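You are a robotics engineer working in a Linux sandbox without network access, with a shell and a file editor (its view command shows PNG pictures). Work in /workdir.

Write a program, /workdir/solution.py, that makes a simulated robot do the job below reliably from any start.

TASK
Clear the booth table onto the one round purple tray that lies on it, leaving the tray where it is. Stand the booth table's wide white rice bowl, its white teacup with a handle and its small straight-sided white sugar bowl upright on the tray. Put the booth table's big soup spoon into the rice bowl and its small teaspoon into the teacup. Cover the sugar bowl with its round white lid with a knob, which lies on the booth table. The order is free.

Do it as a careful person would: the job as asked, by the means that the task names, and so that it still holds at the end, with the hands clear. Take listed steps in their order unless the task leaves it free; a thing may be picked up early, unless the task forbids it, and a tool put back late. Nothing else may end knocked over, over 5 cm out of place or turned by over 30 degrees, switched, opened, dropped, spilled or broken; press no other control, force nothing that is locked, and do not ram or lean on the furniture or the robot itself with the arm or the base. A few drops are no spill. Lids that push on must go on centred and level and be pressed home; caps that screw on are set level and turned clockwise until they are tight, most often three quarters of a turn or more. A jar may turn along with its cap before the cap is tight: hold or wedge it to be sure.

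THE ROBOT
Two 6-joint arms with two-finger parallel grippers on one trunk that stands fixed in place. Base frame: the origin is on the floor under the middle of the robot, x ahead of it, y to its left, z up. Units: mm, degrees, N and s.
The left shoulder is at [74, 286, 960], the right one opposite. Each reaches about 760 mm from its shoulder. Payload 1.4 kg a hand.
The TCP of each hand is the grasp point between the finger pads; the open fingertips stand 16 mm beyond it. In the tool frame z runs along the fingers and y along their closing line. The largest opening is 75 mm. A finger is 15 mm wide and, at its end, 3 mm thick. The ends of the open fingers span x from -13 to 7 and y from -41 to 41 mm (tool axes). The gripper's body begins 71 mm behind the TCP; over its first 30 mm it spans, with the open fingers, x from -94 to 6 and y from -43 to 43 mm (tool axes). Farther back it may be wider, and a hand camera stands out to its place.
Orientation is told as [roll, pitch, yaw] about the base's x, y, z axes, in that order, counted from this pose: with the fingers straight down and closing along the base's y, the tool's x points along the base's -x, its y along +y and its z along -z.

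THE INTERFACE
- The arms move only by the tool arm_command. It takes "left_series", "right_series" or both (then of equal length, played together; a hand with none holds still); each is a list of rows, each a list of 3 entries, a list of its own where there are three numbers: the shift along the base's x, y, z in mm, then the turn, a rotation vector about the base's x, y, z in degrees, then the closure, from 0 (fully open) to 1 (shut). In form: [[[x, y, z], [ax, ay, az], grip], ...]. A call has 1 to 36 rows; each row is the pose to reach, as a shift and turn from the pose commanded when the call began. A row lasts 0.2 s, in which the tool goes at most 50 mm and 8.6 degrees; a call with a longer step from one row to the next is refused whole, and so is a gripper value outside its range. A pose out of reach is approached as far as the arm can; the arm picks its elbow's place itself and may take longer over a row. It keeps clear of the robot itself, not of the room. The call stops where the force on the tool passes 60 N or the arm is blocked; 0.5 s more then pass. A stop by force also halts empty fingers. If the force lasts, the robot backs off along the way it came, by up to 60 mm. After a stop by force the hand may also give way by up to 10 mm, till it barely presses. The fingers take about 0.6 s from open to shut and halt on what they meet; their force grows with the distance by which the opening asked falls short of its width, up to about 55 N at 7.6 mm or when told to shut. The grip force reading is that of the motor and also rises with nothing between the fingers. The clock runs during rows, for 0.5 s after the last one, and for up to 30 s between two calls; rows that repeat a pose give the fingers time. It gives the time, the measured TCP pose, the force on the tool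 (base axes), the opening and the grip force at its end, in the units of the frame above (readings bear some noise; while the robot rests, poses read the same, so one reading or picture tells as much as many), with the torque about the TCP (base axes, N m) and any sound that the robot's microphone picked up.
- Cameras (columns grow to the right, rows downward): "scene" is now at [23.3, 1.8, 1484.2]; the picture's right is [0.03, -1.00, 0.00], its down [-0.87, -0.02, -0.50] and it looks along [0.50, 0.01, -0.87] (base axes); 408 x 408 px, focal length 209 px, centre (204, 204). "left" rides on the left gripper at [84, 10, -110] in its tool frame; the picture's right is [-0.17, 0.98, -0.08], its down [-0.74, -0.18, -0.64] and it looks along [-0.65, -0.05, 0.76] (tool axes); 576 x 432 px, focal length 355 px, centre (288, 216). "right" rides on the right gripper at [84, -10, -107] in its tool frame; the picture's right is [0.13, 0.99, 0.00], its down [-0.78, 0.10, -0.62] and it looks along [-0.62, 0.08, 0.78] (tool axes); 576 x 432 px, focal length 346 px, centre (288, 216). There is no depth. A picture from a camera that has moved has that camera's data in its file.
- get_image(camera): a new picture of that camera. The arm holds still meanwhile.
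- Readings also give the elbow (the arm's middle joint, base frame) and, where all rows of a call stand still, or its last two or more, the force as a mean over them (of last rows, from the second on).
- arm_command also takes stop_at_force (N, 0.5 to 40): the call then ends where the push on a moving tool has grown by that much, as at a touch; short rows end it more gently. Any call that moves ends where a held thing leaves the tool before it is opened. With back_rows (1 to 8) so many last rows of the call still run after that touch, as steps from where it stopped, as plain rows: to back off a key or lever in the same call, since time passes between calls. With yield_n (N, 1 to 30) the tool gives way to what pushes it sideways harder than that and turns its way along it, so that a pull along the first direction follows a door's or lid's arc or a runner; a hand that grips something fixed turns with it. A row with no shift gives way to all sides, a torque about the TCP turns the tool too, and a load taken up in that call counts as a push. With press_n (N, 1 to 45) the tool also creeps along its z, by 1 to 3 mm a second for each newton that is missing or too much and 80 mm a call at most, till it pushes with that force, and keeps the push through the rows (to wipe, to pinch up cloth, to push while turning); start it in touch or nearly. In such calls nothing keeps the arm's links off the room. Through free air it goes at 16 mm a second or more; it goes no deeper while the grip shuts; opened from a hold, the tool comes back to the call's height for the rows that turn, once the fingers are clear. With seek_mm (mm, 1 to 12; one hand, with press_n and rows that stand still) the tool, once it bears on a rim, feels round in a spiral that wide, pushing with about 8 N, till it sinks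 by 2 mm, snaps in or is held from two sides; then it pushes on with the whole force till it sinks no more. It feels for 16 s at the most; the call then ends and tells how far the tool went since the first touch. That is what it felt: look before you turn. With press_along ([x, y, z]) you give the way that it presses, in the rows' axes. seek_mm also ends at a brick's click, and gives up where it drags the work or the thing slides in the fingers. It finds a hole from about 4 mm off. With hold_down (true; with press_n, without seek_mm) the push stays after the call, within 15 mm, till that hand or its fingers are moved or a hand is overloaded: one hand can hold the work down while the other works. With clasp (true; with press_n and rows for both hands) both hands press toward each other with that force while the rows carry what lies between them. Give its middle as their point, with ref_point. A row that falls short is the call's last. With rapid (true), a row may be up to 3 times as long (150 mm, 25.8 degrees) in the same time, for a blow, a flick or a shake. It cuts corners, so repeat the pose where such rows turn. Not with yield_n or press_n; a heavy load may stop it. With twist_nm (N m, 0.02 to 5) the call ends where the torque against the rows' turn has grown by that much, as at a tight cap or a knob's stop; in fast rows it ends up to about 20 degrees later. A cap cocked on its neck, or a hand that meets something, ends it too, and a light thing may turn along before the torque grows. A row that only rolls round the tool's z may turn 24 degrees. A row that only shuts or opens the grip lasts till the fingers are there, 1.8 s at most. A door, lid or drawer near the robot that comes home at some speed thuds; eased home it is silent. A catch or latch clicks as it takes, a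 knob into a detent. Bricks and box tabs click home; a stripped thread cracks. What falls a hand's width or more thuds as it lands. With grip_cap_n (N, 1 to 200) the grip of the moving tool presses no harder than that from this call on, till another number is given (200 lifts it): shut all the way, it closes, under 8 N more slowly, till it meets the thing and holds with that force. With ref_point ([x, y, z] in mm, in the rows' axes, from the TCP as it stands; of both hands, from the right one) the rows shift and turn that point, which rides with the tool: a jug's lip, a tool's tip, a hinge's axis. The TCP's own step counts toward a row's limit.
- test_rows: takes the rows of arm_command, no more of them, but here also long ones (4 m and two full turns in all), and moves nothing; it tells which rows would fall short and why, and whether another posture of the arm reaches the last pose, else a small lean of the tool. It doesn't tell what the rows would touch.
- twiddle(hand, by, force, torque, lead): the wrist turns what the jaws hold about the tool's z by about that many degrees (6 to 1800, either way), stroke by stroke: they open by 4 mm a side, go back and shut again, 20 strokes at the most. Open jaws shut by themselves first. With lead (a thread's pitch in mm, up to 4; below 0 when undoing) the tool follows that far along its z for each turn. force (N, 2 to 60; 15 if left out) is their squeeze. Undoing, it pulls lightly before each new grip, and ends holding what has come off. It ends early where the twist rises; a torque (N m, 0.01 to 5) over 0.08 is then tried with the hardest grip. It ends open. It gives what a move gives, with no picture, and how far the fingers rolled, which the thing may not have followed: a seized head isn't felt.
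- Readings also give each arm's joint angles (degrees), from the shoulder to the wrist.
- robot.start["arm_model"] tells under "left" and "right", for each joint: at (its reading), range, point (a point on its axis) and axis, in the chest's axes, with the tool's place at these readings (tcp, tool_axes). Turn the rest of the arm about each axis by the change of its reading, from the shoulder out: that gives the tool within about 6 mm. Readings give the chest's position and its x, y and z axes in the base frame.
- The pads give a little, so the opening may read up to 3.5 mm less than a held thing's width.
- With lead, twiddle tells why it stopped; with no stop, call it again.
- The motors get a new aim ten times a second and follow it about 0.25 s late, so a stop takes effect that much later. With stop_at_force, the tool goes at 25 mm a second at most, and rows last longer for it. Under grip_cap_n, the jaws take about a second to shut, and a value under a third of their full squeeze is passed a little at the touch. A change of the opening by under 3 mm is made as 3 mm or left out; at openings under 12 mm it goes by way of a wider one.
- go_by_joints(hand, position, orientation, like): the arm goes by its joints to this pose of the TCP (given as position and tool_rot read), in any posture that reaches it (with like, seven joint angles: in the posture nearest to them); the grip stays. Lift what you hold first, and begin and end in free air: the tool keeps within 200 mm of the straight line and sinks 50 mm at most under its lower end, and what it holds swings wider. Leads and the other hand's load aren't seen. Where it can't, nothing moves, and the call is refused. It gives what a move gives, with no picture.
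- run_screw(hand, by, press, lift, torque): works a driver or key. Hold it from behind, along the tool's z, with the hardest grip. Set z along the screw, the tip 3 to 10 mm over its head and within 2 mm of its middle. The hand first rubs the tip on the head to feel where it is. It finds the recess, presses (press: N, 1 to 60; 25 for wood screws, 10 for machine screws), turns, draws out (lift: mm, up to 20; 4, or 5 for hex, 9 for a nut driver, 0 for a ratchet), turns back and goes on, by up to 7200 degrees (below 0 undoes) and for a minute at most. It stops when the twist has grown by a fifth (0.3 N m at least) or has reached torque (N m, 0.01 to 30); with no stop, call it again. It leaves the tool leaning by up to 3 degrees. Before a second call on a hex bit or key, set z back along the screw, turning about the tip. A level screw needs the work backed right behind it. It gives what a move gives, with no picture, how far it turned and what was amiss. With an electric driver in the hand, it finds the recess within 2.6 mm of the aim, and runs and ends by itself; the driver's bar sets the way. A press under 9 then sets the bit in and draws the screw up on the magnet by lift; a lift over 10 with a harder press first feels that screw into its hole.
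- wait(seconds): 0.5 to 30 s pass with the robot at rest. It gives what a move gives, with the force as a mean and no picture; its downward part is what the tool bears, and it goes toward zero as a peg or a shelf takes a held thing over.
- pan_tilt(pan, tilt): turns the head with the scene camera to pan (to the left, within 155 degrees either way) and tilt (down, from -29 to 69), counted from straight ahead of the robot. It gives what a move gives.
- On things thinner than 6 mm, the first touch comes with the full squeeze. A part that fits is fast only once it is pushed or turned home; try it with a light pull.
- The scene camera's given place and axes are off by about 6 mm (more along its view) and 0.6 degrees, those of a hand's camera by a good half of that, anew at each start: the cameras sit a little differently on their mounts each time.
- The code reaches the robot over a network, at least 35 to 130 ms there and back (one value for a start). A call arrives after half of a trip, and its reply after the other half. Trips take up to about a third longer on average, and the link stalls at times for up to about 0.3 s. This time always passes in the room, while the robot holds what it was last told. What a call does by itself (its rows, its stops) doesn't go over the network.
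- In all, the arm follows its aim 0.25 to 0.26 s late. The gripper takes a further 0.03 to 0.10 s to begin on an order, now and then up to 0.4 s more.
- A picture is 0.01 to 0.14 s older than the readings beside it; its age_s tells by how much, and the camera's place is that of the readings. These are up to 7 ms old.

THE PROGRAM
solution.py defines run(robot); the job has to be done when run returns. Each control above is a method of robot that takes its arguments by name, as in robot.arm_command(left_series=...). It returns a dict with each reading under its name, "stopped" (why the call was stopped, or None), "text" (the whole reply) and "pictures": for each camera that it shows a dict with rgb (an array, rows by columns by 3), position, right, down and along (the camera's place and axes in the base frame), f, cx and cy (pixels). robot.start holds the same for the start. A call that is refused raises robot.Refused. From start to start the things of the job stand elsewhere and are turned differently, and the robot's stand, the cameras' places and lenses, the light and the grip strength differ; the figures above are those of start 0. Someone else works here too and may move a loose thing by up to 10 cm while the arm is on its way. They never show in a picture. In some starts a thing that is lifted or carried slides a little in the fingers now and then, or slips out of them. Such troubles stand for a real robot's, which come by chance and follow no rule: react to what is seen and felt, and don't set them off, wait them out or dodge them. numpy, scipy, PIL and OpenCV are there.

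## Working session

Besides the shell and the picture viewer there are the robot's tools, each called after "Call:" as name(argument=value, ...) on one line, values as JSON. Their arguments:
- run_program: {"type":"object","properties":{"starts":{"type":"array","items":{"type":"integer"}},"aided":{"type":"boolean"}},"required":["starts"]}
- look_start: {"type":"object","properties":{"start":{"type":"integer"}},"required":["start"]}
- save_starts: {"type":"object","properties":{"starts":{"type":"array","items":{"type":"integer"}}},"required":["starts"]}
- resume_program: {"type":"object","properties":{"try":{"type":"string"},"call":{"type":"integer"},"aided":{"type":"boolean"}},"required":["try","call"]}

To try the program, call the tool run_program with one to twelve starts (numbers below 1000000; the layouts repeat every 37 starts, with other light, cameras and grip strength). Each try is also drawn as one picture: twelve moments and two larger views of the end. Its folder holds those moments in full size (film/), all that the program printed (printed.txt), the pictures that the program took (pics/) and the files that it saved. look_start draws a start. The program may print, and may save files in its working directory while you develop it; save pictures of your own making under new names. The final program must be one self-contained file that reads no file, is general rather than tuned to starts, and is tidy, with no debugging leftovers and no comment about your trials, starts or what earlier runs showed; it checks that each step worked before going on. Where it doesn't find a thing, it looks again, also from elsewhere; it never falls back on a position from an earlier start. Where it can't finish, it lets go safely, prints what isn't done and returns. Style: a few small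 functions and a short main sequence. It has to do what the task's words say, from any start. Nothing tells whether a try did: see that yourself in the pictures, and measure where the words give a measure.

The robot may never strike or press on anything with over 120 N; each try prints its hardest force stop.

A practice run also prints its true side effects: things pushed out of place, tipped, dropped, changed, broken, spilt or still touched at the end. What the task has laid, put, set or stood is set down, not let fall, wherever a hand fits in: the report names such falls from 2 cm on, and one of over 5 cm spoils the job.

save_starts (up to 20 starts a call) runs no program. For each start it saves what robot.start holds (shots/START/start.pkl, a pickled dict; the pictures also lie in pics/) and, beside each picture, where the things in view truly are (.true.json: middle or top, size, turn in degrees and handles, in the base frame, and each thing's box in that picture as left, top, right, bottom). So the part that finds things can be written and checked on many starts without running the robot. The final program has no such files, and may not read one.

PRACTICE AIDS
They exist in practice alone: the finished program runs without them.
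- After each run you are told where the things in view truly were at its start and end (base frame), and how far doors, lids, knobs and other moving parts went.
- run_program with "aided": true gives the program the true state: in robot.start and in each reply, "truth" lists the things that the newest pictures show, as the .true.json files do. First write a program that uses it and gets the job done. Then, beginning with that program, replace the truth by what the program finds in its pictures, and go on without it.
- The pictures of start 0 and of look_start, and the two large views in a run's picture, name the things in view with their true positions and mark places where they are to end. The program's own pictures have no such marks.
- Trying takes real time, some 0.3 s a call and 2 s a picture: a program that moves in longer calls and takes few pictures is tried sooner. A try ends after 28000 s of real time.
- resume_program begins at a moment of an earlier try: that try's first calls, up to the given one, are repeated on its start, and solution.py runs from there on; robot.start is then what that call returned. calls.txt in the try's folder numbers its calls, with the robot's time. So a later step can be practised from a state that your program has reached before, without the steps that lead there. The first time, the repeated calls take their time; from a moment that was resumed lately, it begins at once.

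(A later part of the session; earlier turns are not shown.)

View /workdir/runs/031_start169/film.png

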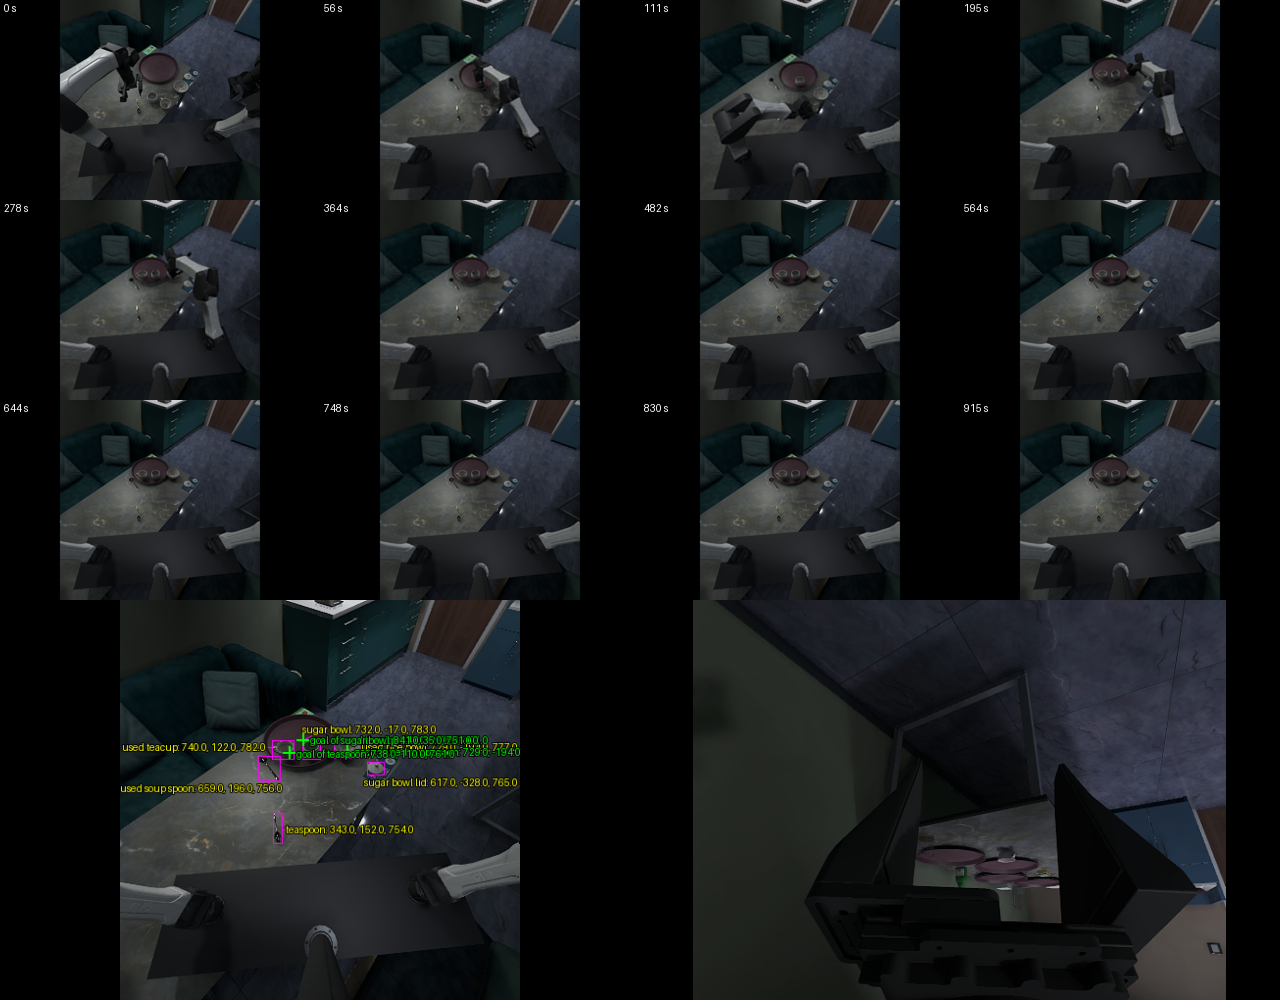

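```bash
cd /workdir && ls && wc -l src/*.py && cat src/e_job.py
```

```text
base.py
build.sh
cases.pkl
e1.py
e18.py
e19.py
e2.py
e20.py
e21.py
e22.py
e23.py
e24.py
e25.py
e26.py
e27.py
e28.py
e29.py
e3.py
e30.py
e31.py
e32.py
e33.py
e34.py
e35.py
e36.py
e37.py
e4.py
e5.py
e6.py
e7.py
ed.py
final.sh
kin.py
lab.py
mont.py
pics
probe.py
q.py
runs
s0.txt
s1.txt
shots
showlog.py
simplan.py
sl.py
solution.py
src
src_012
src_013
src_017
src_021
src_023
src_024
src_027
src_031
src_old
start0
t_bend.py
t_bend2.py
t_body.py
t_cal.py
t_cal2.py
t_down.py
t_drop.py
t_drop2.py
t_drop3.py
t_ease.py
t_end.py
t_f0.py
t_f1.py
t_f2.py
t_f3.py
t_far.py
t_fric.py
t_hand.py
t_hang.py
t_held.py
t_hide.py
t_id.py
t_in.py
t_knob.py
t_lag.py
t_lag2.py
t_lag3.py
t_lid.py
t_lid2.py
t_lid3.py
t_lidfp.py
t_load.py
t_load2.py
t_ly.py
t_ly2.py
t_ly3.py
t_ly4.py
t_marks.py
t_mem.py
t_moved.py
t_moved2.py
t_occ.py
t_pale.py
t_pick.py
t_prof.py
t_roll.py
t_round.py
t_rz.py
t_s2.py
t_scene.py
t_seat.py
t_seq.py
t_sf2.py
t_sfit.py
t_side.py
t_slips.py
t_spoon.py
t_tilt.py
t_way.py
t_way2.py
tr.sh
truth.py
v
vis.py
x_drop.py
x_roll.py
x_tip.py
  238 src/a_head.py
  311 src/b_plan.py
  140 src/c_arm.py
  327 src/d_see.py
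   67 src/dev.py
  484 src/e_job.py
 1567 total


# ---------------------------------------------------------------- looking about

class Booth:
    """The robot, its arms, what it knows of the table and how far it has got."""

    def __init__(self, robot):
        self.robot, self.world, self.done, self.tries = robot, World(), set(), Counter()
        self.facing = robot.start["head pan, tilt"][0]
        self.arms = {hand: Arm(robot, hand) for hand in SHOULDERS}
        self.arm, self.head_tray, self.head_errors = self.arms["right"], None, []
        self.overview, self.overview_before = None, {}

    def park(self, arm):
        """Lifts an arm out of the way of the head's view and of the other arm."""
        side = np.sign(SHOULDERS[arm.hand][1])
        toward = max(side * self.facing, 0)
        way = np.clip(self.facing + side * (70 + toward), -135, 135)
        rest = tool(SHOULDERS[arm.hand] + (370 + 2 * toward) * level_vector(way) + 120 * UP, way, 0, 30)
        if apart(arm.aim, rest) > 30:
            self.arm = arm
            arm.travel(self.world, rest)

    def use(self, hand):
        """Parks all arms but the named one."""
        for arm in self.arms.values():
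            if arm.hand != hand:
                self.park(arm)
        self.arm = self.arms.get(hand, self.arm)
        return self.arm


def work_area(world, step):
    """Points at the table's height round the tray that a hand can reach."""
    points = grid(place(world.poses["tray"]), 760, step)
    return points[np.min([norm((points - shoulder)[:, :2]) for shoulder in SHOULDERS.values()], 0) < 760]


def table_points(world):
    """Points that lie between things on the table, and so on the table too."""
    ring = level_vector(np.arange(0, 360, 45.0))
    corners = np.vstack([place(pose) + ring * getattr(SHAPES[name], "radius", 15) for name, pose in world.poses.items()])
    points = work_area(world, 50)
    return points[spatial.Delaunay(np.vstack([corners, world.ground])[:, :2]).find_simplex(points[:, :2], tol=0.01) >= 0]


def head_view(booth):
    picture = booth.robot.get_image(camera="scene")["pictures"]["scene"]
    return View(picture, [hull for arm in booth.arms.values() for hull in arm.hulls()])


def look_for_tray(booth):
    """Turns the head till it sees the tray; gives the picture and the tray's place in it."""
    for pan, tilt in ((0, 60), (0, 50), (40, 55), (-40, 55)):
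        booth.robot.pan_tilt(pan=booth.facing + pan, tilt=tilt)
        view = head_view(booth)
        score, tray = find_tray(view)
        if score > LEAST_SPOT:
            return view, place(tray)
    raise Failed("the tray is not in sight")


def survey(booth):
    """Looks from the head for the tray, the open dishes and whatever has no known place.
    The head's camera is taken to be off by as much as the hands have so far seen things elsewhere."""
    world = booth.world
    booth.use(None)
    if booth.overview:
        booth.head_errors.append(place(world.poses["tray"]) - booth.head_tray)
    booth.overview, booth.head_tray = look_for_tray(booth)
    error = np.median(booth.head_errors or [np.zeros(3)], 0)
    booth.overview.eye += error
    tray = frame(booth.head_tray + error)
    world.shift(place(tray) - place(world.poses.setdefault("tray", tray)))
    spot_dishes(booth)
    world.poses.update(share_spots(booth, [name for name in HOMES if name not in world.poses]))
    world.ground = table_points(world)


def share_spots(booth, names):
    """The poses of those of the things that the head's picture shows, no two at one spot."""
    points = work_area(booth.world, 5)
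    options = [likely_spots(booth.overview, booth.world, name, points, 3) + [(LEAST_SPOT, None)] for name in names]

    def worth(choice):
        poses = [pose for _, pose in choice if pose is not None]
        return sum(score for score, _ in choice) - sum(apart(a, b) < 50 for a, b in itertools.combinations(poses, 2))

    best = max(itertools.product(*options), key=worth)
    return {name: pose for name, (_, pose) in zip(names, best) if pose is not None}


def spot_dishes(booth):
    """Notes where the open, upright dishes are; one that has moved or is off the tray's floor is not done."""
    world = booth.world
    names = [dish for name, dish in HOMES.items() if not world.is_raised(name) and not world.is_tipped(dish)]
    before = {name: world.poses.pop(name, np.eye(4)) for name in names}
    for name, pose in share_spots(booth, names).items():
        floor = TRAY_FLOOR * (apart(pose, world.poses["tray"]) < SHAPES["tray"].rim)
        world.poses[name] = frame(place(pose) + floor * UP, "Z", heading(before[name][:3, 0]))
    booth.done -= {name for name in names if not world.stands_on_tray(name) or apart(world.poses[name], before[name]) > 30}


def check_unmoved(booth, name):
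    """Sees from the head that an open dish does not stand elsewhere than a hand has seen it."""
    world, view = booth.world, head_view(booth)
    view.eye += place(world.poses["tray"]) - booth.head_tray
    score, pose = round_spots(view, world, name, grid(place(world.poses[name]), 110, 5), 2)[0]
    if score > LEAST_SCORE[name] and apart(pose, world.poses[name]) > 25:
        raise Failed("the %s has moved" % name)


def look(booth, point, hands=tuple(SHOULDERS), like=None):
    """A picture of a point from the hand that sees it best, if possible turned like the given pose."""
    arms = [booth.arms[hand] for hand in hands]
    for arm in arms:
        arm.opening = MAX_OPENING
    plans = {arm.hand: plan_look(booth.world, arm.hand, arm.sight, arm.balls(), point, like) for arm in arms}
    hand = min(plans, key=lambda hand: plans[hand][0] + 0.2 * (hand != booth.arm.hand))
    if not np.isfinite(plans[hand][0]):
        raise Failed("no hand can look there")
    arm = booth.use(hand)
    arm.travel(booth.world, plans[hand][1])
    return arm.view()


def believed(name, found, leeway=1.0):
    """The pose that a search has found, if the picture bears it out."""
    score, pose = found
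    if score < leeway * LEAST_SCORE[name]:
        raise Failed("the %s is not where it should be" % name)
    return pose


def line_up(world, name, known, seen):
    """Notes where an upright round thing is seen; unless it has moved, the rest of the world is off by as much."""
    shift = top_of(name, seen) - top_of(name, known)
    world.shift(shift if norm(shift[:2]) < 28 or name == "tray" else shift * UP)
    world.poses[name] = shifted(known, shift)


def observe(world, view, name, reach):
    """Finds an upright round thing in a hand's picture."""
    line_up(world, name, world.poses[name], believed(name, find(view, name, world.poses[name], reach)))


def observe_round(world, view, name):
    """Finds a dish or the lid in a hand's picture, upright or tipped."""
    known = world.poses[name]
    upright = frame((place(known) + top_of(name, known)) * (0.5, 0.5, 0) + world.table * UP) if world.is_tipped(name) else known
    found = find(view, name, upright, 60)
    score, lying = find_lying(view, name, place(upright)) if found[0] < SURELY_UPRIGHT else found
    if lying[2, 2] < UPRIGHT and score > 0.06 + max(found[0], LEAST_SCORE[name]):
        world.poses[name] = stepped(known, place(lying) - place(known), tilt_between(known, lying))
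    else:
        line_up(world, name, upright, believed(name, found))


def observe_spoon(world, view, name, leeway):
    """Finds a spoon on the table in a hand's picture, unless the other spoon's outline suits it better."""
    near = shifted(world.poses[name], (world.table - world.poses[name][2, 3]) * UP)
    found = {spoon: find(view, spoon, near, 60) for spoon in SPOONS if spoon == name or not world.is_raised(spoon)}
    pose = believed(name, found[name], leeway)
    parts = pose @ frame(thing_balls(name)[:, :3])
    if any(apart(parts, world.poses[dish]).min() < SHAPES[dish].radius - 20 for dish in DISHES if dish in world.poses):
        raise Failed("the %s does not lie on the table" % name)
    shown = max(found, key=lambda spoon: found[spoon][0] * SHAPES[spoon].length ** 0.25 * (apart(found[spoon][1], pose) < 35))
    world.poses[shown] = frame(place(found[shown][1]), "Z", heading(found[shown][1][:3, 0]))
    if shown != name:
        del world.poses[name]
        raise Failed("the %s lies where the %s should be" % (shown, name))


def observe_inside(world, view, name, leeway):
    """Finds a spoon in its dish in a hand's picture."""
    observe(world, view, HOMES[name], 36)
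    world.poses[name] = believed(name, find_inside(view, name, world.poses[HOMES[name]]), 0.9 * leeway)


def inspect(booth, name, hands=tuple(SHOULDERS), like=None, leeway=1.0):
    """Looks at a resting thing from above and notes its pose; a dish seen on the tray or a spoon seen in its dish is done."""
    world = booth.world
    view = look(booth, top_of(name, world.poses[name]), hands, like)
    if name == "lid" and world.is_raised(name):
        if is_open(view, world.poses["sugar bowl"]):
            raise Failed("the sugar bowl is open")
        observe(world, view, name, 60)
    elif name not in SPOONS:
        observe_round(world, view, name)
        if name in DISHES and world.stands_on_tray(name):
            booth.done.add(name)
    elif world.is_raised(name):
        observe_inside(world, view, name, leeway)
        booth.done.add(name)
    else:
        observe_spoon(world, view, name, leeway)
    if name == "teacup":
        score, turned = turn_by_handle(view, world.poses[name])
        if like is None or score > LEAST_HANDLE:
            world.poses[name] = turned


def places_to_try(booth, name):
    """Where a thing was, the changed and the likely spots in the head's picture, its dish, and spots in wide pictures from the hands."""
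    world = booth.world
    if name in world.poses:
        yield world.poses[name]
    if name in booth.overview_before:
        yield from changed_spots(booth.overview, booth.overview_before[name], world, name, work_area(world, 5), 2)
    yield from (pose for _, pose in likely_spots(booth.overview, world, name, work_area(world, 5), 3))
    if name in HOMES:
        yield shifted(world.poses[HOMES[name]], LID_SEAT * UP)
    for out, swing in ((270, 0), (400, 45), (400, -45), (650, 30), (650, -30), (600, 0)):
        middle = out * level_vector(heading(place(world.poses["tray"])) + swing) + world.table * UP
        with suppress(Failed):
            view = look(booth, middle + 120 * UP)
            yield from (pose for score, pose in likely_spots(view, world, name, grid(middle, 260, 5), 2) if score > 0.25)


def locate(booth, name):
    """Has a hand look at one place after another till it sees the thing."""
    world = booth.world
    for pose in places_to_try(booth, name):
        world.poses[name] = pose
        with suppress(Failed):
            inspect(booth, name, leeway=1.0 if world.beyond_table(pose) < 120 else 1.2)
            others = [other for other in world.poses if other not in (name, "tray", HOMES.get(name))]
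            if name in booth.done or all(apart(world.poses[name], world.poses[other]) > 40 for other in others):
                return
        world.poses.pop(name, None)
        world.failed.append(booth.arm.bound_for)
    booth.tries[name] += MAX_TRIES // 2
    raise Failed("the %s is nowhere to be seen" % name)


def sight_goal(booth, move):
    """The goal as the moving hand sees it, by the tray or dish that the thing goes to."""
    world, base = booth.world, HOMES.get(move.name, "tray")
    offset = place(move.goal) - place(world.poses[base])
    point = top_of(base, world.poses[base]) + (0.6 * offset if base == "tray" else 0)
    observe(world, look(booth, point, [move.hand], move.goal @ move.hold), base, 36)
    return shifted(move.goal, place(world.poses[base]) + offset - place(move.goal))


# ---------------------------------------------------------------- taking and leaving

def reach_round(world, arm, move):
    """Lines the fingers up over a rim or the lid's knob and lowers them round it."""
    name, known = move.name, world.poses[move.name]
    grasp, axis = known @ move.grasp, known[:3, 2]
    arm.travel(world, stand_off(world, arm.hand, shifted(grasp, 42 * axis), hand_balls(arm.opening), name))
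    view = arm.view()
    seen = believed(name, find(view, name, known, 30, close=True), 0.85)
    grasp[:3, 3] = place(seen @ move.grasp)
    arm.ease(shifted(grasp, 30 * axis), 0.4)
    view = arm.view()
    grasp[:3, 3] = place(believed(name, find_again(view, name, seen), CLOSE_UP) @ move.grasp)
    if apart(arm.pose, shifted(grasp, 30 * axis)) > 3:
        arm.settle(shifted(grasp, 24 * axis))
    arm.ease(grasp)


def reach_spoon(world, arm, move):
    """Lines the fingers up over a handle and lowers them onto the table; a hand that leans aside has to sink as they shut."""
    name, known = move.name, world.poses[move.name]
    arm.travel(world, shifted(known @ move.grasp, 32 * UP))
    view, pinch = arm.view(), carried(move.hold, np.array([(-3, 0, 10)]))
    pose = believed(name, find(view, name, known, 24, close=True), CLOSE_UP)
    seen, expected = carried(np.array([pose, known]), pinch)[:, 0] - view.eye

    def grasp_at(higher):
        """The grasp on the line of view, with the table so much higher than supposed."""
        along, across, _ = (seen * (expected[2] + higher) / seen[2] - expected) @ known[:3, :3]
        return known @ frame((np.clip(along, -12, 12), across, higher)) @ move.grasp

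    grasp = grasp_at(0.0)
    for _ in range(2):
        if not arm.touch_down(grasp, 28):
            raise Failed("the fingers did not meet the table at the %s" % name)
        tried, grasp = grasp, grasp_at((arm.pose - known @ move.grasp)[2, 3] + 1 - arm.width / 2 * abs(grasp[2, 1]))
        if apart(tried, grasp) < 6:
            break
    for opening in (24, 14) if abs(grasp[2, 1]) > 0.1 else ():
        arm.grip(opening)
        arm.ease(shifted(arm.pose, -8 * UP))


def take(booth, move):
    """Brings the open fingers round a thing, grips it and lifts it."""
    world, arm, name = booth.world, booth.arm, move.name
    arm.move, arm.opening = move, KNOB_OPENING if name == "lid" else GRASP_OPENING
    (reach_spoon if name in SPOONS else reach_round)(world, arm, move)
    arm.grip(0)
    if not arm.holds():
        raise Failed("the fingers missed the %s" % name)
    lies = arm.pose @ np.linalg.inv(move.hold)
    world.poses[name], arm.weight = frame(place(lies), "Z", heading(lies[:3, 0])), WEIGHTS[name]
    arm.ease(shifted(off_plate(shifted(arm.pose, 60 * UP), arm.balls()), -36 * UP))


def true_hold(arm, view, name, hold):
    """The hold on a round thing as the picture shows it."""
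    pinch = carried(hold, np.array([(-3.0, 0.0, 8.0)]))[0]
    score, pose = find_tipped(view, name, arm.pose @ np.linalg.inv(hold), pinch, 6)
    return np.linalg.inv(pose) @ arm.pose if score > CLOSE_UP * LEAST_SCORE[name] else hold


def leaving_pose(arm, hold, goal, near):
    """The tool pose, about as near is turned, that brings the held thing's foot to the goal and as level as can be."""
    hangs = near @ np.linalg.inv(hold)
    tilt = tilt_between(hangs, goal)
    for most in (12.0, 8.0, 4.0, 0.0):
        pose = stepped(hangs, place(goal) - place(hangs), unit(tilt) * min(norm(tilt), most)) @ hold
        if np.isfinite(strain(arm.hand, shifted(pose, 15 * UP))):
            break
    return pose


def set_down(booth, move, goal):
    """Stands or lays the held thing on the tray or the table."""
    arm, target = booth.arm, goal @ move.hold
    arm.travel(booth.world, shifted(target, (34 + 5 * arm.weight) * UP))
    if move.name not in SPOONS:
        target = leaving_pose(arm, true_hold(arm, arm.view(), move.name, move.hold), goal, target)
    arm.ease(shifted(target, 30 * UP))
    if not arm.touch_down(target, 32):
        raise Failed("the %s met nothing to stand on" % move.name)
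    booth.world.poses[move.name] = goal
    arm.let_go(40 * UP)


def put_in(booth, move, goal):
    """Lowers the held spoon into its dish, leaves it leaning on the rim and sees that it is there."""
    world, arm, target = booth.world, booth.arm, goal @ move.hold
    check_unmoved(booth, HOMES[move.name])
    arm.travel(world, shifted(target, 70 * UP))
    check_unmoved(booth, HOMES[move.name])
    arm.settle(shifted(target, 55 * UP))
    arm.ease(shifted(target, 30 * UP))
    arm.touch_down(target, 20)
    world.poses[move.name] = goal
    arm.let_go(-40 * arm.pose[:3, 2])
    inspect(booth, move.name)


def line_up_lid(arm, move, bowl):
    """Brings the held lid over the sugar bowl's rim, both in one picture; gives the bowl's pose and the tool's at the seat."""
    hold, name = move.hold, "sugar bowl"
    for first, height in ((True, 22), (False, 13)):
        view = arm.view()
        hold = true_hold(arm, view, "lid", hold)
        view.hide(carried(arm.pose @ np.linalg.inv(hold), lid_hull()))
        bowl = believed(name, find(view, name, bowl, 30, close=True) if first else find_again(view, name, bowl), CLOSE_UP)
        target = leaving_pose(arm, hold, bowl @ frame(LID_SEAT * UP), move.goal @ move.hold)
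        target = shifted(target, (arm.pose - target)[2, 3] * (bowl[:3, 2] - UP))
        arm.settle(shifted(target, height * UP))
    return bowl, target


def put_on(booth, move, goal):
    """Sets the held lid on the sugar bowl, jiggles it into the rim and sees that it lies there."""
    world, arm = booth.world, booth.arm
    arm.travel(world, stand_off(world, arm.hand, shifted(goal @ move.hold, 72 * UP), arm.balls(), "lid"))
    bowl, target = line_up_lid(arm, move, shifted(goal, -LID_SEAT * UP))
    arm.ease(target, 0.1)
    arm.weight = 0.0
    for wide in (3.5, 7.0):
        for aside in [0 * UP, *wide * level_vector(np.arange(0, 360, 60.0)), 0 * UP]:
            arm.ease(shifted(target, aside + np.clip((arm.pose - target)[2, 3] - 5, -8, -2) * UP), 0.1)
        if (arm.pose - target)[2, 3] < 2.5:
            break
    world.shift(place(bowl) - place(world.poses["sugar bowl"]))
    world.poses["lid"] = frame(place(bowl) + LID_SEAT * UP)
    arm.let_go(28 * UP)
    view = arm.view()
    score, lid = find_tipped(view, "lid", bowl @ frame(LID_SEAT * UP), SHAPES["lid"].height * UP, 15)
    rise = np.linalg.inv(bowl @ frame(LID_SEAT * UP)) @ lid
    gape = rise[2, 3] + SHAPES["lid"].rim * norm(rise[2, :2])
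    if score < CLOSE_UP * LEAST_SCORE["lid"] or gape > 5 or norm(rise[:2, 3]) > 11:
        raise Failed("the lid does not lie in the sugar bowl's rim")


def carry_out(booth, move):
    """Looks at the thing and at its goal with the hand that moves it, takes it and leaves it."""
    world, name, planned = booth.world, move.name, booth.world.poses[move.name]
    goal = sight_goal(booth, move) if move.final and not world.is_raised(name) else None
    inspect(booth, name, [move.hand], planned @ move.grasp, leeway=0.85)
    if apart(planned, world.poses[name]) > 40 or norm(turn_between(planned, world.poses[name])) > 25:
        raise Failed("the %s has moved" % name)
    take(booth, move)
    if goal is None:
        goal = shifted(move.goal, place(world.poses[name]) - place(planned @ move.grasp @ np.linalg.inv(move.hold)))
    if name in DISHES or not move.final:
        set_down(booth, move, goal)
    elif name in SPOONS:
        put_in(booth, move, goal)
    else:
        put_on(booth, move, goal)


def note_slip(world, arm):
    """A thing that has left the fingers may lie where it was or at its dish, if the hand is there; else its place is unknown."""
    name, lies = arm.move.name, arm.pose @ np.linalg.inv(arm.move.hold)
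    if name in HOMES and apart(lies, world.poses[HOMES[name]]) < 60:
        world.poses[name] = shifted(world.poses[HOMES[name]], LID_SEAT * UP)
    elif apart(lies, world.poses[name]) > 40:
        del world.poses[name]


def recover(booth):
    """After a step has failed: puts back what the hand still holds, else lowers it where it is, and lifts the hand."""
    world, arm = booth.world, booth.arm
    world.failed.append(arm.bound_for)
    with suppress(Failed):
        if arm.holds():
            set_down(booth, arm.move, world.poses[arm.move.name])
            world.failed.append(arm.bound_for)
    with suppress(Failed):
        if arm.holds():
            arm.touch_down(arm.pose, arm.pose[2, 3] - world.table)
    if arm.weight and not arm.holds():
        note_slip(world, arm)
    with suppress(Failed):
        arm.let_go(30 * UP)


# ---------------------------------------------------------------- the job

def next_move(booth):
    """The next move that the job needs, or None: the dishes first, then the lid and the spoons."""
    world = booth.world
    left = [name for name in JOB if name not in booth.done and booth.tries[name] < MAX_TRIES
            and (name in DISHES or HOMES[name] in booth.done)]
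    dishes = [name for name in left if name in DISHES]
    for name in dishes or left[:1]:
        if name in HOMES or name not in world.poses or booth.tries[name] or (name == "teacup" and not booth.tries):
            locate(booth, name)
    if booth.done.intersection(left):
        return next_move(booth)
    if dishes:
        return plan_dish(world, dishes)
    return plan_move(world, left[0], *seats_in(left[0], world.poses[HOMES[left[0]]])) if left else None


def check_finished(booth):
    """Looks once more at the lid and the spoons; one that is no longer at its dish is not done."""
    for name in sorted(booth.done.intersection(HOMES)):
        booth.done.remove(name)
        inspect(booth, name, leeway=0.85)
        booth.done.add(name)


def step(booth):
    """Looks the table over and moves one thing; tells whether there was any to move."""
    survey(booth)
    move = next_move(booth)
    if move is None:
        check_finished(booth)
        return False
    booth.tries[move.name] += 1
    booth.overview_before[move.name] = booth.overview
    if not np.isfinite(move.cost):
        raise Failed("no hand can move the %s" % move.name)
    carry_out(booth, move)
    if move.final and move.name in HOMES:
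        booth.done.add(move.name)
    return True


def run(robot):
    booth = Booth(robot)
    for _ in range(MAX_STEPS):
        try:
            if not step(booth):
                break
        except Failed as trouble:
            print("A step failed: %s." % trouble)
            recover(booth)
    with suppress(Failed):
        booth.use(None)
    for name in JOB:
        if name not in booth.done:
            print("Not done: the %s is not %s the %s." % (name, "in" if name in SPOONS else "on", HOMES.get(name, "tray")))
```

```bash
cd /workdir && cat src/c_arm.py
```

```text
# ---------------------------------------------------------------- moving

class Arm:
    """One arm, with the pose that it is told to take (aim) and the one that it reads (pose)."""

    def __init__(self, robot, hand):
        self.robot, self.hand, self.opening = robot, hand, MAX_OPENING
        self.read(robot.start)
        self.aim = self.bound_for = self.pose
        self.move, self.weight = None, 0.0
        self.mount = np.linalg.inv(self.pose) @ camera_pose(robot.start["pictures"][hand])
        self.sight = carried(self.mount, np.array([(0, 0, 0), (0, -65, 283)]))
        self.mount_errors = grid(0, 13, 1, range(-13, 14))
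        self.mount_evidence = -(norm(self.mount_errors) / 50) ** 2
        self.pose_in(robot.start["pictures"][hand])

    def read(self, reply):
        self.pose = frame(reply[self.hand + "_position"], "xyz", *reply[self.hand + "_tool_rot"]) @ tool((0, 0, 0), 0, 0, 0)
        self.width, self.elbow = reply[self.hand + "_grip_width"], np.array(reply[self.hand + "_elbow"])
        self.joints = list(reply[self.hand + "_joint angles"])

    def holds(self):
        return self.opening == 0 and self.width > 0.8

    def balls(self):
        """Balls in tool axes that cover the hand and what it holds, which may sag."""
        balls = hand_balls(max(self.width, self.opening))
        if not self.holds():
            return balls
        load = np.vstack([thing_balls(self.move.name) - (0, 0, sag, 0) for sag in (0, 7 * self.weight)])
        return np.vstack([balls, np.column_stack([carried(np.linalg.inv(self.move.hold), load[:, :3]), load[:, 3]])])

    def pose_in(self, picture):
        """Takes the pose that goes with a picture; where it shows the open fingers tells how far the camera sits off its place."""
        self.pose = camera_pose(picture) @ np.linalg.inv(self.mount)
        if self.opening == MAX_OPENING:
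            self.mount_evidence += finger_evidence(View(picture), self.pose @ frame(self.mount_errors), self.width) ** 3

    def view(self):
        picture = self.robot.get_image(camera=self.hand)["pictures"][self.hand]
        self.pose_in(picture)
        error = self.pose[:3, :3] @ self.mount_errors[self.mount_evidence.argmax()]
        return View(picture, hand_hulls(self.pose, self.width), error)

    def hulls(self):
        """The corners of convex bodies that cover the arm."""
        joints = [SHOULDERS[self.hand], self.elbow, carried(self.pose, 1.4 * WRIST_IN_TOOL[None])[0], place(self.pose)]
        boxes = [box_corners(joint - 40, joint + 40) for joint in joints]
        return [np.vstack(pair) for pair in zip(boxes, boxes[1:])]

    def stay(self):
        """Makes the pose that the arm reads its aim."""
        self.aim = self.pose
        angles = Rotation.from_matrix((self.aim @ tool((0, 0, 0), 0, 0, 0))[:3, :3]).as_euler("xyz", degrees=True)
        with suppress(self.robot.Refused):
            self.read(self.robot.go_by_joints(hand=self.hand, position=place(self.aim).tolist(),
                                              orientation=angles.tolist(), like=self.joints))

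    def send(self, poses):
        """One call with a row for each pose; a stop ends the step."""
        rows = [[(place(pose) - place(self.aim)).tolist(), turn_between(self.aim, pose).tolist(),
                 1 - self.opening / MAX_OPENING] for pose in poses]
        try:
            reply = self.robot.arm_command(**{self.hand + "_series": rows})
        except self.robot.Refused as refusal:
            raise Failed("the %s arm refused: %s" % (self.hand, refusal)) from None
        self.read(reply)
        self.aim = poses[-1]
        if reply["stopped"] or "out of reach" in reply["text"] or norm(place(self.aim) - place(self.pose)) > 45:
            self.stay()
            raise Failed("the %s arm stopped: %s" % (self.hand, reply["stopped"] or "it fell short"))

    def follow(self, path, pace):
        """Moves the aim along the poses, gently at both ends."""
        path = np.concatenate([self.aim[None], path])
        shifts, turns = np.diff(place(path), axis=0), turn_between(path[:-1], path[1:])
        length = np.r_[0, np.cumsum(np.maximum(norm(shifts) / 46, norm(turns) / 8.2) / pace + 1e-9)]
        count = int(np.ceil(length[-1])) + 2
        speed = np.minimum(np.minimum(np.arange(count), np.arange(count)[::-1]) + 1, 3)
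        marks = np.interp(np.cumsum(speed) / speed.sum() * length[-1], length, np.arange(len(path)))
        legs = np.minimum(marks.astype(int), len(shifts) - 1)
        poses = [stepped(path[k], part * shifts[k], part * turns[k]) for k, part in zip(legs, marks - legs)]
        for first in range(0, count, 36):
            self.send(poses[first:first + 36])

    def droop(self, joints):
        """How far the weights of the hand and of its load turn each joint back."""
        poses = pose_of(self.hand, joints + np.eye(7, 6))
        energy = HAND_WEIGHT * poses[:, 2, 3]
        if self.weight:
            middle = carried(poses @ np.linalg.inv(self.move.hold), SHAPES[self.move.name].top / 2 * UP[None])
            energy += self.weight * middle[:, 0, 2]
        return (energy[:6] - energy[6]) / JOINT_STIFFNESS

    def ease(self, target, pace=0.2):
        """Goes straight to a pose close by, with each joint's aim ahead by as much as weight and friction hold it back."""
        now, aim, goal = joints_of(self.hand, np.array([self.pose, self.aim, *within_reach(self.hand, target[None])]))
        moves = np.minimum(np.abs(goal - now) / 0.15, 1)
        lead = moves * np.sign(goal - now) * JOINT_LAG + (1 - moves) * np.clip(aim - now - self.droop(now), -JOINT_LAG, JOINT_LAG)
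        self.follow(off_plate(pose_of(self.hand, goal + lead + self.droop(goal)), hand_balls(self.width))[None], pace)

    def settle(self, target):
        """Eases to a pose till the hand is right over or under it."""
        for _ in range(3):
            self.ease(target)
            if apart(self.pose, target) < 1.2:
                break

    def travel(self, world, target):
        """Goes clear of everything to a pose, more slowly with a load, and sees that the load is still there."""
        self.bound_for, load = target, self.move.name if self.opening == 0 else None
        if self.holds() or not load:
            path = plan_path(world, self.hand, self.aim, off_plate(target, self.balls()), self.balls(), load)
            self.follow(path, 0.6 if load else 1.0)
        if load and not self.holds():
            raise Failed("the %s has left the fingers" % load)

    def grip(self, opening):
        self.opening = min(opening, MAX_OPENING)
        self.send([self.aim] * 3)

    def let_go(self, away):
        """Leaves the load's weight to what it rests on, opens the fingers and draws them away."""
        self.weight = 0.0
        with suppress(Failed):
            self.follow(self.pose[None], 0.2)
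        self.grip(self.width + 16)
        self.ease(shifted(self.pose, away))

    def touch_down(self, target, beyond, step=4.0):
        """Sinks to the target and at most so far beyond it; tells whether the hand came to bear on something."""
        reached = [6 * step, 5 * step]
        for height in np.arange(4 * step, -beyond - 1, -step):
            self.ease(shifted(target, height * UP))
            reached.append(self.pose[2, 3] - target[2, 3])
            if np.ptp(reached[-3:]) < 0.7 * step and reached[-1] - height > 6 + 2 * self.weight:
                return True
        return False
```

```bash
cd /workdir && cat src/b_plan.py
```

```text
# ---------------------------------------------------------------- planning

def hand_balls(opening):
    """Balls (x, y, z, radius in tool axes) that cover the hand; the first four are the fingers' ends."""
    fingers = [(-3, 2, 8, 8), (-6, 4, -8, 11), (-4, 9, -32, 14), (-24, 7, -32, 13), (-4, 13, -56, 17), (-44, 13, -56, 18)]
    balls = [(x, side * (opening / 2 + y), z, r) for x, y, z, r in fingers for side in (-1, 1)]
    balls += [(x, y, -82, 20) for x in (-79, -12) for y in (-31, 0, 31)]
    return np.array(balls + [(-44, 0, -125, 38), (-44, 0, -175, 42), (20, 0, -120, 12), (55, 0, -118, 14), (90, 0, -116, 24)], float)


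def thing_balls(name):
    """Balls (x, y, z, radius in its own axes) that cover a thing."""
    shape = SHAPES[name]
    if name in SPOONS:
        return np.array([(x * shape.length, 0, 9, 8) for x in np.linspace(-0.46, 0.4, 7)])
    ring = (shape.radius - 12) * level_vector(np.arange(0, 360, 30.0)) + (shape.top - 12) * UP
    foot = 18 * level_vector(np.arange(0, 360, 90.0)) + 12 * UP
    handle = [(57, 0, 45), (50, 0, 30)] if name == "teacup" else np.empty((0, 3))
    if name == "lid":
        ring[:, 2] = 12
    return np.pad(np.vstack([ring, foot, handle]), ((0, 0), (0, 1)), constant_values=12)


def gap_to(name, pose, points):
    """The distances of points from a thing."""
    local, shape = (points - place(pose)) @ pose[:3, :3], SHAPES[name]
    if name in SPOONS:
        local[..., 0] -= np.clip(local[..., 0], -shape.length / 2, shape.length / 2)
        return norm(local - 6 * UP) - 12
    out, over = norm(local[..., :2]) - shape.radius, np.abs(local[..., 2] - shape.top / 2) - shape.top / 2
    if name == "tray":
        out = np.abs(out + 7) - 7
    gap = np.hypot(np.maximum(out, 0), np.maximum(over, 0)) + np.minimum(np.maximum(out, over), 0)
    return np.minimum(gap, norm(local - (52, 0, 41)) - 18) if name == "teacup" else gap


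def plate_gap(points):
    return norm(np.maximum(np.abs(points - PLATE_MIDDLE) - PLATE_HALF, 0))


def clearance(world, pose, balls, skip=(), table=True):
    """The least gap between balls that ride on each pose and the things, the table and the robot's plate and shoulders."""
    points = carried(pose, balls[:, :3])
    gap = plate_gap(points) - PLATE_MARGIN
    for shoulder in SHOULDERS.values():
        gap = np.minimum(gap, norm(points - shoulder) - SHOULDER_SIZE)
    if table:
        gap = np.minimum(gap, points[..., 2] - world.table + 8)
    for name, where in world.poses.items():
        if name not in skip:
            gap = np.minimum(gap, gap_to(name, where, points))
    return (gap - balls[:, 3]).min(-1)


def off_plate(pose, balls):
    """The same pose, pushed ahead till the balls that ride on it are clear of the robot's plate."""
    poses = frame(np.outer(range(0, 120, 2), (1, 0, 0))) @ pose
    return poses[np.argmax(clearance(World(), poses, balls, table=False) > 6)]


def crowding(gap, least=6.0, ample=24.0):
    return np.where(gap < least, np.inf, 2.0 * (np.maximum(ample - gap, 0) / (ample - least)) ** 2)


def strain(hand, pose):
    """How near to the joints' limits tool poses are; infinite beyond them."""
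    joints = joints_of(hand, pose)
    room = np.minimum(joints - JOINT_RANGES[hand][0], JOINT_RANGES[hand][1] - joints)
    return np.where(room.min(-1) < 0, np.inf, (np.maximum(1 - room / (10, 10, 25, 8, 20, 10), 0) ** 2).sum(-1))


def doubt(world, poses):
    """A cost for tool poses like those that have led to nothing."""
    return sum(1.5 * np.exp(-((poses - pose)[..., :3, :3] ** 2).sum((-1, -2)) / 0.4 - (apart(poses, pose) / 70) ** 2)
               for pose in world.failed)


def hand_cost(world, hand, name, poses, stretch=0.0):
    """The cost of tool poses in which a hand takes or leaves the named thing, if the arm reached so much farther."""
    nearer = shifted(poses, stretch * level_vector(heading(SHOULDERS[hand] - place(poses))))
    cost = strain(hand, nearer) + 0.3 * strain(hand, shifted(nearer, 30 * UP)) + doubt(world, poses) + stretch
    fit = np.isfinite(cost)
    balls = hand_balls(GRASP_OPENING)
    cost[fit] += crowding(np.minimum(clearance(world, poses[fit], balls[4:], (name,)),
                                     clearance(world, poses[fit], balls[:4], (name, HOMES.get(name)), table=False)))
    return cost


def holds_of(name):
    """The ways to hold a thing, as tool poses in its own axes, and their costs."""
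    shape = SHAPES[name]
    if name in SPOONS:
        along, yaw, lean = combinations((-15, 0, 22, 44), (0, 180), (-50, -40, -28, -14, 0, 10, 20, 30, 38))
        holds = tool((shape.grip_at + along)[:, None] * (1, 0, 0) + 7 * UP, yaw, 0, lean) @ frame((3, 0, -10))
        return holds, (lean / 35) ** 2 + (along / 20) ** 2
    if name == "lid":
        yaw, lean = combinations(range(0, 360, 15), range(-30, 56, 5))
        return tool(KNOB_HEIGHT * UP, yaw, 0, lean) @ frame((1.5, 0, -5)), ((lean - 10) / 30) ** 2
    around, flip, lean = combinations(range(0, 360, 15), (-1, 1), (-25, -12, 0, 10, 20, 28, 35, 42, 48, 54))
    point = (shape.rim - 6 * np.tan(np.radians(shape.flare))) * level_vector(around) + (shape.top - 6) * UP
    costs = np.where((name == "teacup") & (np.abs(wrap(around)) < 60), np.inf, (lean / 40) ** 2 + (lean / 54) ** 12)
    return tool(point, around + 90 * flip, flip * shape.flare, lean) @ frame((4, 0, 0)), costs


def grasps_of(name):
    """For each hold (columns) the tool poses that lead to it, and their costs: a spoon turns in line as the fingers shut."""
    holds, costs = holds_of(name)
    skew, roll = combinations(*(((0, -20, 20, -35, 35), (0, -15, 15, -28, 28)) if name in SPOONS else ((0,), (0,))))
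    pinch = carried(holds, np.array([(-3, 0, 10)]))[:, 0]
    grasps = frame(pinch, "ZX", skew[:, None], roll[:, None]) @ frame(-pinch) @ holds
    return grasps, costs / 2 + ((skew / 15) ** 2 + (roll / 10) ** 2)[:, None]


def load_cost(world, name, poses):
    """The cost of leaving a thing in these poses, by how close it comes to others."""
    gap = clearance(world, poses, thing_balls(name), (name, HOMES.get(name)), table=False)
    return 0.3 * crowding(gap, 3.0, 15.0)


def seats_in(name, dish):
    """The poses in which a lid or spoon may be left on or in the dish with this pose, and their costs."""
    if name == "lid":
        yaw = np.arange(0, 360, 15.0)
        return frame(place(dish) + LID_SEAT * UP, "Z", yaw), np.zeros(len(yaw))
    shape = SHAPES[name]
    yaw, steeper, roll = combinations(range(0, 360, 15), (0, 8), range(-60, 61, 15))
    head = place(dish) + shape.seat[0] * level_vector(yaw) + shape.seat[1] * UP
    poses = frame(head, "ZYX", yaw, shape.pitch + steeper, roll) @ frame((shape.head[0] - shape.length / 2, 0, -6))
    return poses, (roll / 35) ** 2 + steeper / 8


def standing(points, step=15):
    """Upright poses at these points, turned every way."""
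    return frame(np.reshape(points, (-1, 1, 3)), "Z", np.arange(0, 360.0, step)).reshape(-1, 4, 4)


def pair_costs(world, hand, name, poses):
    """The costs of each hold (columns) on the thing in each of these poses (rows)."""
    holds, cost = holds_of(name)
    return hand_cost(world, hand, name, poses[:, None] @ holds) + cost / 2


@dataclass
class Move:
    """One hand takes a thing with a grasp, carries it with a hold and leaves it in the goal pose."""
    cost: float
    name: str
    hand: str
    grasp: np.ndarray
    hold: np.ndarray
    goal: np.ndarray
    final: bool


RELAY_COST = 3.0


def best_grasps(world, hand, name):
    """For each hold the best grasp that turns the thing against no other, and its cost.
    A thing that seems just out of reach is tried all the same."""
    (grasps, grasp_costs), pose = grasps_of(name), world.poses[name]
    gaps = clearance(world, pose @ grasps @ np.linalg.inv(grasps[0]), thing_balls(name), (name,), table=False)
    grasp_costs = np.where(gaps < np.minimum(gaps[0] - 3, 5), np.inf, grasp_costs)
    for stretch in (0, 12, 24):
        costs = hand_cost(world, hand, name, pose @ grasps, stretch) + grasp_costs
        if np.isfinite(costs.min()):
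            break
    return grasps[costs.argmin(0), range(costs.shape[1])], costs.min(0)


def seating_costs(name):
    """A spoon held near its head takes the fingers into its dish, and a hand that leans far cannot see under the lid."""
    holds = holds_of(name)[0]
    if name in SPOONS:
        return np.where(carried(holds, np.array([(-3, 0, 10)]))[:, 0, 0] > -25, np.inf, 0)
    return 16 * np.maximum(-holds[:, 2, 0] - 0.57, 0) * (name == "lid")


def plan_move(world, name, goals, goal_costs):
    """The best move to one of the goals, or else to a bare place from which a hand can take it there."""
    holds, moves, grasps, take, leave = holds_of(name)[0], [], {}, {}, {}
    goal_costs = (goal_costs + load_cost(world, name, goals) + (norm(turn_between(world.poses[name], goals)) / 240) ** 2)[:, None]
    across_rim = name in SPOONS and gap_to("tray", world.poses["tray"], carried(world.poses[name], thing_balls(name)[1:, :3])).min() < 2
    for hand in SHOULDERS:
        grasps[hand], take[hand] = best_grasps(world, hand, name)
        leave[hand] = pair_costs(world, hand, name, goals) + goal_costs + seating_costs(name)
        total = take[hand] + leave[hand] + 4 * RELAY_COST * across_rim
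        goal, k = np.unravel_index(total.argmin(), total.shape)
        moves.append(Move(total.min(), name, hand, grasps[hand][k], holds[k], goals[goal], True))
    beside_tray = world.ground[norm(world.ground - place(world.poses["tray"])) > 260]
    if min(move.cost for move in moves) > RELAY_COST + min(cost.min() for cost in leave.values()) and len(beside_tray):
        stops = standing(beside_tray, 30 if name in SPOONS else 90)
        there = {hand: pair_costs(world, hand, name, stops) for hand in SHOULDERS}
        onward = np.min([(there[hand] + leave[hand].min(0)).min(1) for hand in SHOULDERS], 0)
        onward = 1.2 * onward + crowding(clearance(world, stops, thing_balls(name), (name,), table=False), 20.0, 60.0)
        for hand in SHOULDERS:
            total = take[hand] + 0.3 * there[hand] + (onward + apart(stops, world.poses[name]) / 500)[:, None]
            stop, k = np.unravel_index(total.argmin(), total.shape)
            moves.append(Move(total.min() + RELAY_COST, name, hand, grasps[hand][k], holds[k], stops[stop], False))
    return min(moves, key=lambda move: move.cost)


def slot_costs(world, dish, slots):
    """How hard it is to stand a dish at each slot and to bring its lid or spoon there."""
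    bare, total = World({"tray": world.poses["tray"]}), 0.0
    extra = next(name for name, home in HOMES.items() if home == dish)
    seats, seat_costs = seats_in(extra, np.eye(4))
    every = len(seats) if extra == "lid" else 2
    for name, goals, costs in ((dish, np.eye(4)[None], 0.0), (extra, seats[::every], seat_costs[::every, None])):
        options = []
        for hand in SHOULDERS:
            take = pair_costs(bare, hand, name, world.poses[name][None])[0] if name in world.poses else np.zeros(1)
            given = costs + seating_costs(name) + np.minimum(take if name in SPOONS else take.min(), RELAY_COST)
            options.append([(given + pair_costs(bare, hand, name, shifted(goals, slot))).min() for slot in slots])
        total = total + np.min(options, 0) * (2.0 if name == "lid" else 1.0)
    return total


def tray_slots(world):
    """The places on the half of the tray that faces the robot."""
    middle = place(world.poses["tray"])
    rings = [out * level_vector(heading(-middle) + np.arange(-108, 109, step)) for out, step in ((TRAY_USABLE, 6), (112, 9), (75, 18), (30, 54))]
    return middle + np.vstack(rings) + TRAY_FLOOR * UP


def share_tray(world, dishes):
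    """A place for every known dish: a slot for the named ones, clear of the others and easy to reach."""
    slots = tray_slots(world)
    options = {dish: slots if dish in dishes else place(world.poses[dish])[None] for dish in DISHES if dish in world.poses}
    index = dict(zip(options, np.ix_(*(range(len(places)) for places in options.values()))))
    total = sum(slot_costs(world, dish, slots)[index[dish]] for dish in dishes)
    for a, b in itertools.combinations(options, 2):
        if a in dishes or b in dishes:
            gap = norm(options[a][index[a]] - options[b][index[b]]) - SHAPES[a].radius - SHAPES[b].radius
            total = total + crowding(gap, 8.0, 45.0) + crowding(gap, 8.0, 18.0)
    if not np.isfinite(total.min()):
        raise Failed("there is no room within reach on the tray")
    return {dish: options[dish][k] for dish, k in zip(options, np.unravel_index(total.argmin(), total.shape))}


def plan_dish(world, dishes):
    """The next move of a dish toward the tray; the one that will stand between the others goes first."""
    slots = share_tray(world, dishes)
    middle = np.mean(list(slots.values()), 0)
    moves = [plan_move(world, dish, standing(slots[dish]), 0.0) for dish in dishes]
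    return min(moves, key=lambda move: move.cost + norm(slots[move.name] - middle) / 20)


def arc(hand, start, end, height, bend):
    """Poses from start to end that swing round the shoulder, this high at least and bent aside, without tipping the hand."""
    def terms(pose):
        offset = place(pose) - SHOULDERS[hand]
        yaw, side, lean = tool_angles(pose)
        return np.array([heading(offset), norm(offset[:2]), pose[2, 3], wrap(yaw - heading(offset)), side, lean])

    corners = np.array([terms(start), terms(start), terms(end), terms(end)])
    corners[1:3, 2] = np.maximum(corners[1:3, 2], height)
    way = np.vstack([np.linspace(corners[k], corners[k + 1], count) for k, count in enumerate((16, 48, 16))])
    points = SHOULDERS[hand] * (1, 1, 0) + way[:, 1:2] * level_vector(way[:, 0]) + way[:, 2:3] * UP
    points += np.outer(np.interp(range(len(way)), (16, 26, 53, 63), (0, bend, bend, 0)), unit(np.cross(UP, points[-1] - points[0])))
    from_ends = np.minimum(norm(points - points[0]), norm(points - points[-1]))
    margin = np.outer(np.minimum(from_ends / 60, 1), (0, 0, 11, 3, 3, 0))
    return within_reach(hand, tool(points, way[:, 0] + way[:, 3], way[:, 4], way[:, 5]), margin)


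def by_joints(hand, path):
    """The same arc with its middle straight in the joints' angles, which may tip the hand."""
    return np.concatenate([path[:16], pose_of(hand, np.linspace(*joints_of(hand, path[[16, -17]]), 48)), path[-16:]])


def tightness(world, path, balls, load):
    """How much of the room that is wanted along a path is lacking; near its ends less is wanted."""
    gaps = clearance(world, path, balls, (load,))
    wanted = np.min([gaps[end] - 3 + apart(path, path[end]) / 2 for end in (0, -1)], 0).clip(max=22)
    return ((wanted - gaps) / np.maximum(wanted - 3, 8)).max(initial=0)


def plan_path(world, hand, start, end, balls, load=None):
    """The lowest arc on which the hand and its load keep clear of everything.
    Dishes and the lid stay level, and dishes go round other things where the table has room."""
    heights = np.arange(min(start[2, 3], end[2, 3], 1100), 1101.0, 10.0)
    stray = {bend: world.beyond_table(arc(hand, start, end, 0, bend)[26:54]).max() for bend in range(-120, 121, 40)}
    bends = [bend for bend in stray if bend == 0 or load in DISHES and stray[bend] < 45]
    ways = sorted(itertools.product(heights, bends), key=lambda way: way[0] + abs(way[1]) / 5)
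    paths = [arc(hand, start, end, *way) for way in ways]
    paths += [by_joints(hand, path) for path in paths if load in (None, *SPOONS)]
    lack = np.array([tightness(world, path, balls, load) for path in paths])
    if lack.min() > 1:
        raise Failed("no clear way for the %s hand" % hand)
    return paths[np.argmax(lack < lack.min() + 0.05)]


def stand_off(world, hand, pose, balls, name):
    """The pose drawn back toward the hand's camera as far as there is room, so that it sees all of the named thing."""
    poses = pose @ frame(np.outer((0, 15, 30, 45, 60), (0.6, 0, -0.8)))
    free = np.isfinite(strain(hand, poses)) & (clearance(world, poses, balls, (name,)) > 14)
    return poses[np.cumprod(free[1:]).sum()]


def plan_look(world, hand, sight, balls, point, like=None):
    """The cost and pose in which a hand's camera sees a point well; sight is its line of view in tool axes."""
    yaw, side, lean = combinations(range(0, 360, 15), range(-40, 41, 10), range(-30, 41, 10))
    poses = tool(point, yaw, side, lean) @ frame(-sight[1])
    line = carried(poses, np.linspace(*sight, 12))
    cost = (0.3 * strain(hand, poses) + doubt(world, poses) + 3 * (1 + unit(line[:, -1] - line[:, 0])[:, 2])
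            + crowding(clearance(world, poses, balls), 15.0, 40.0)
            + crowding(plate_gap(line).min(1), 10.0, 60.0))
    if like is not None:
        cost += (norm(turn_between(like, poses)) / 60) ** 2
    return cost.min(), poses[cost.argmin()]
```

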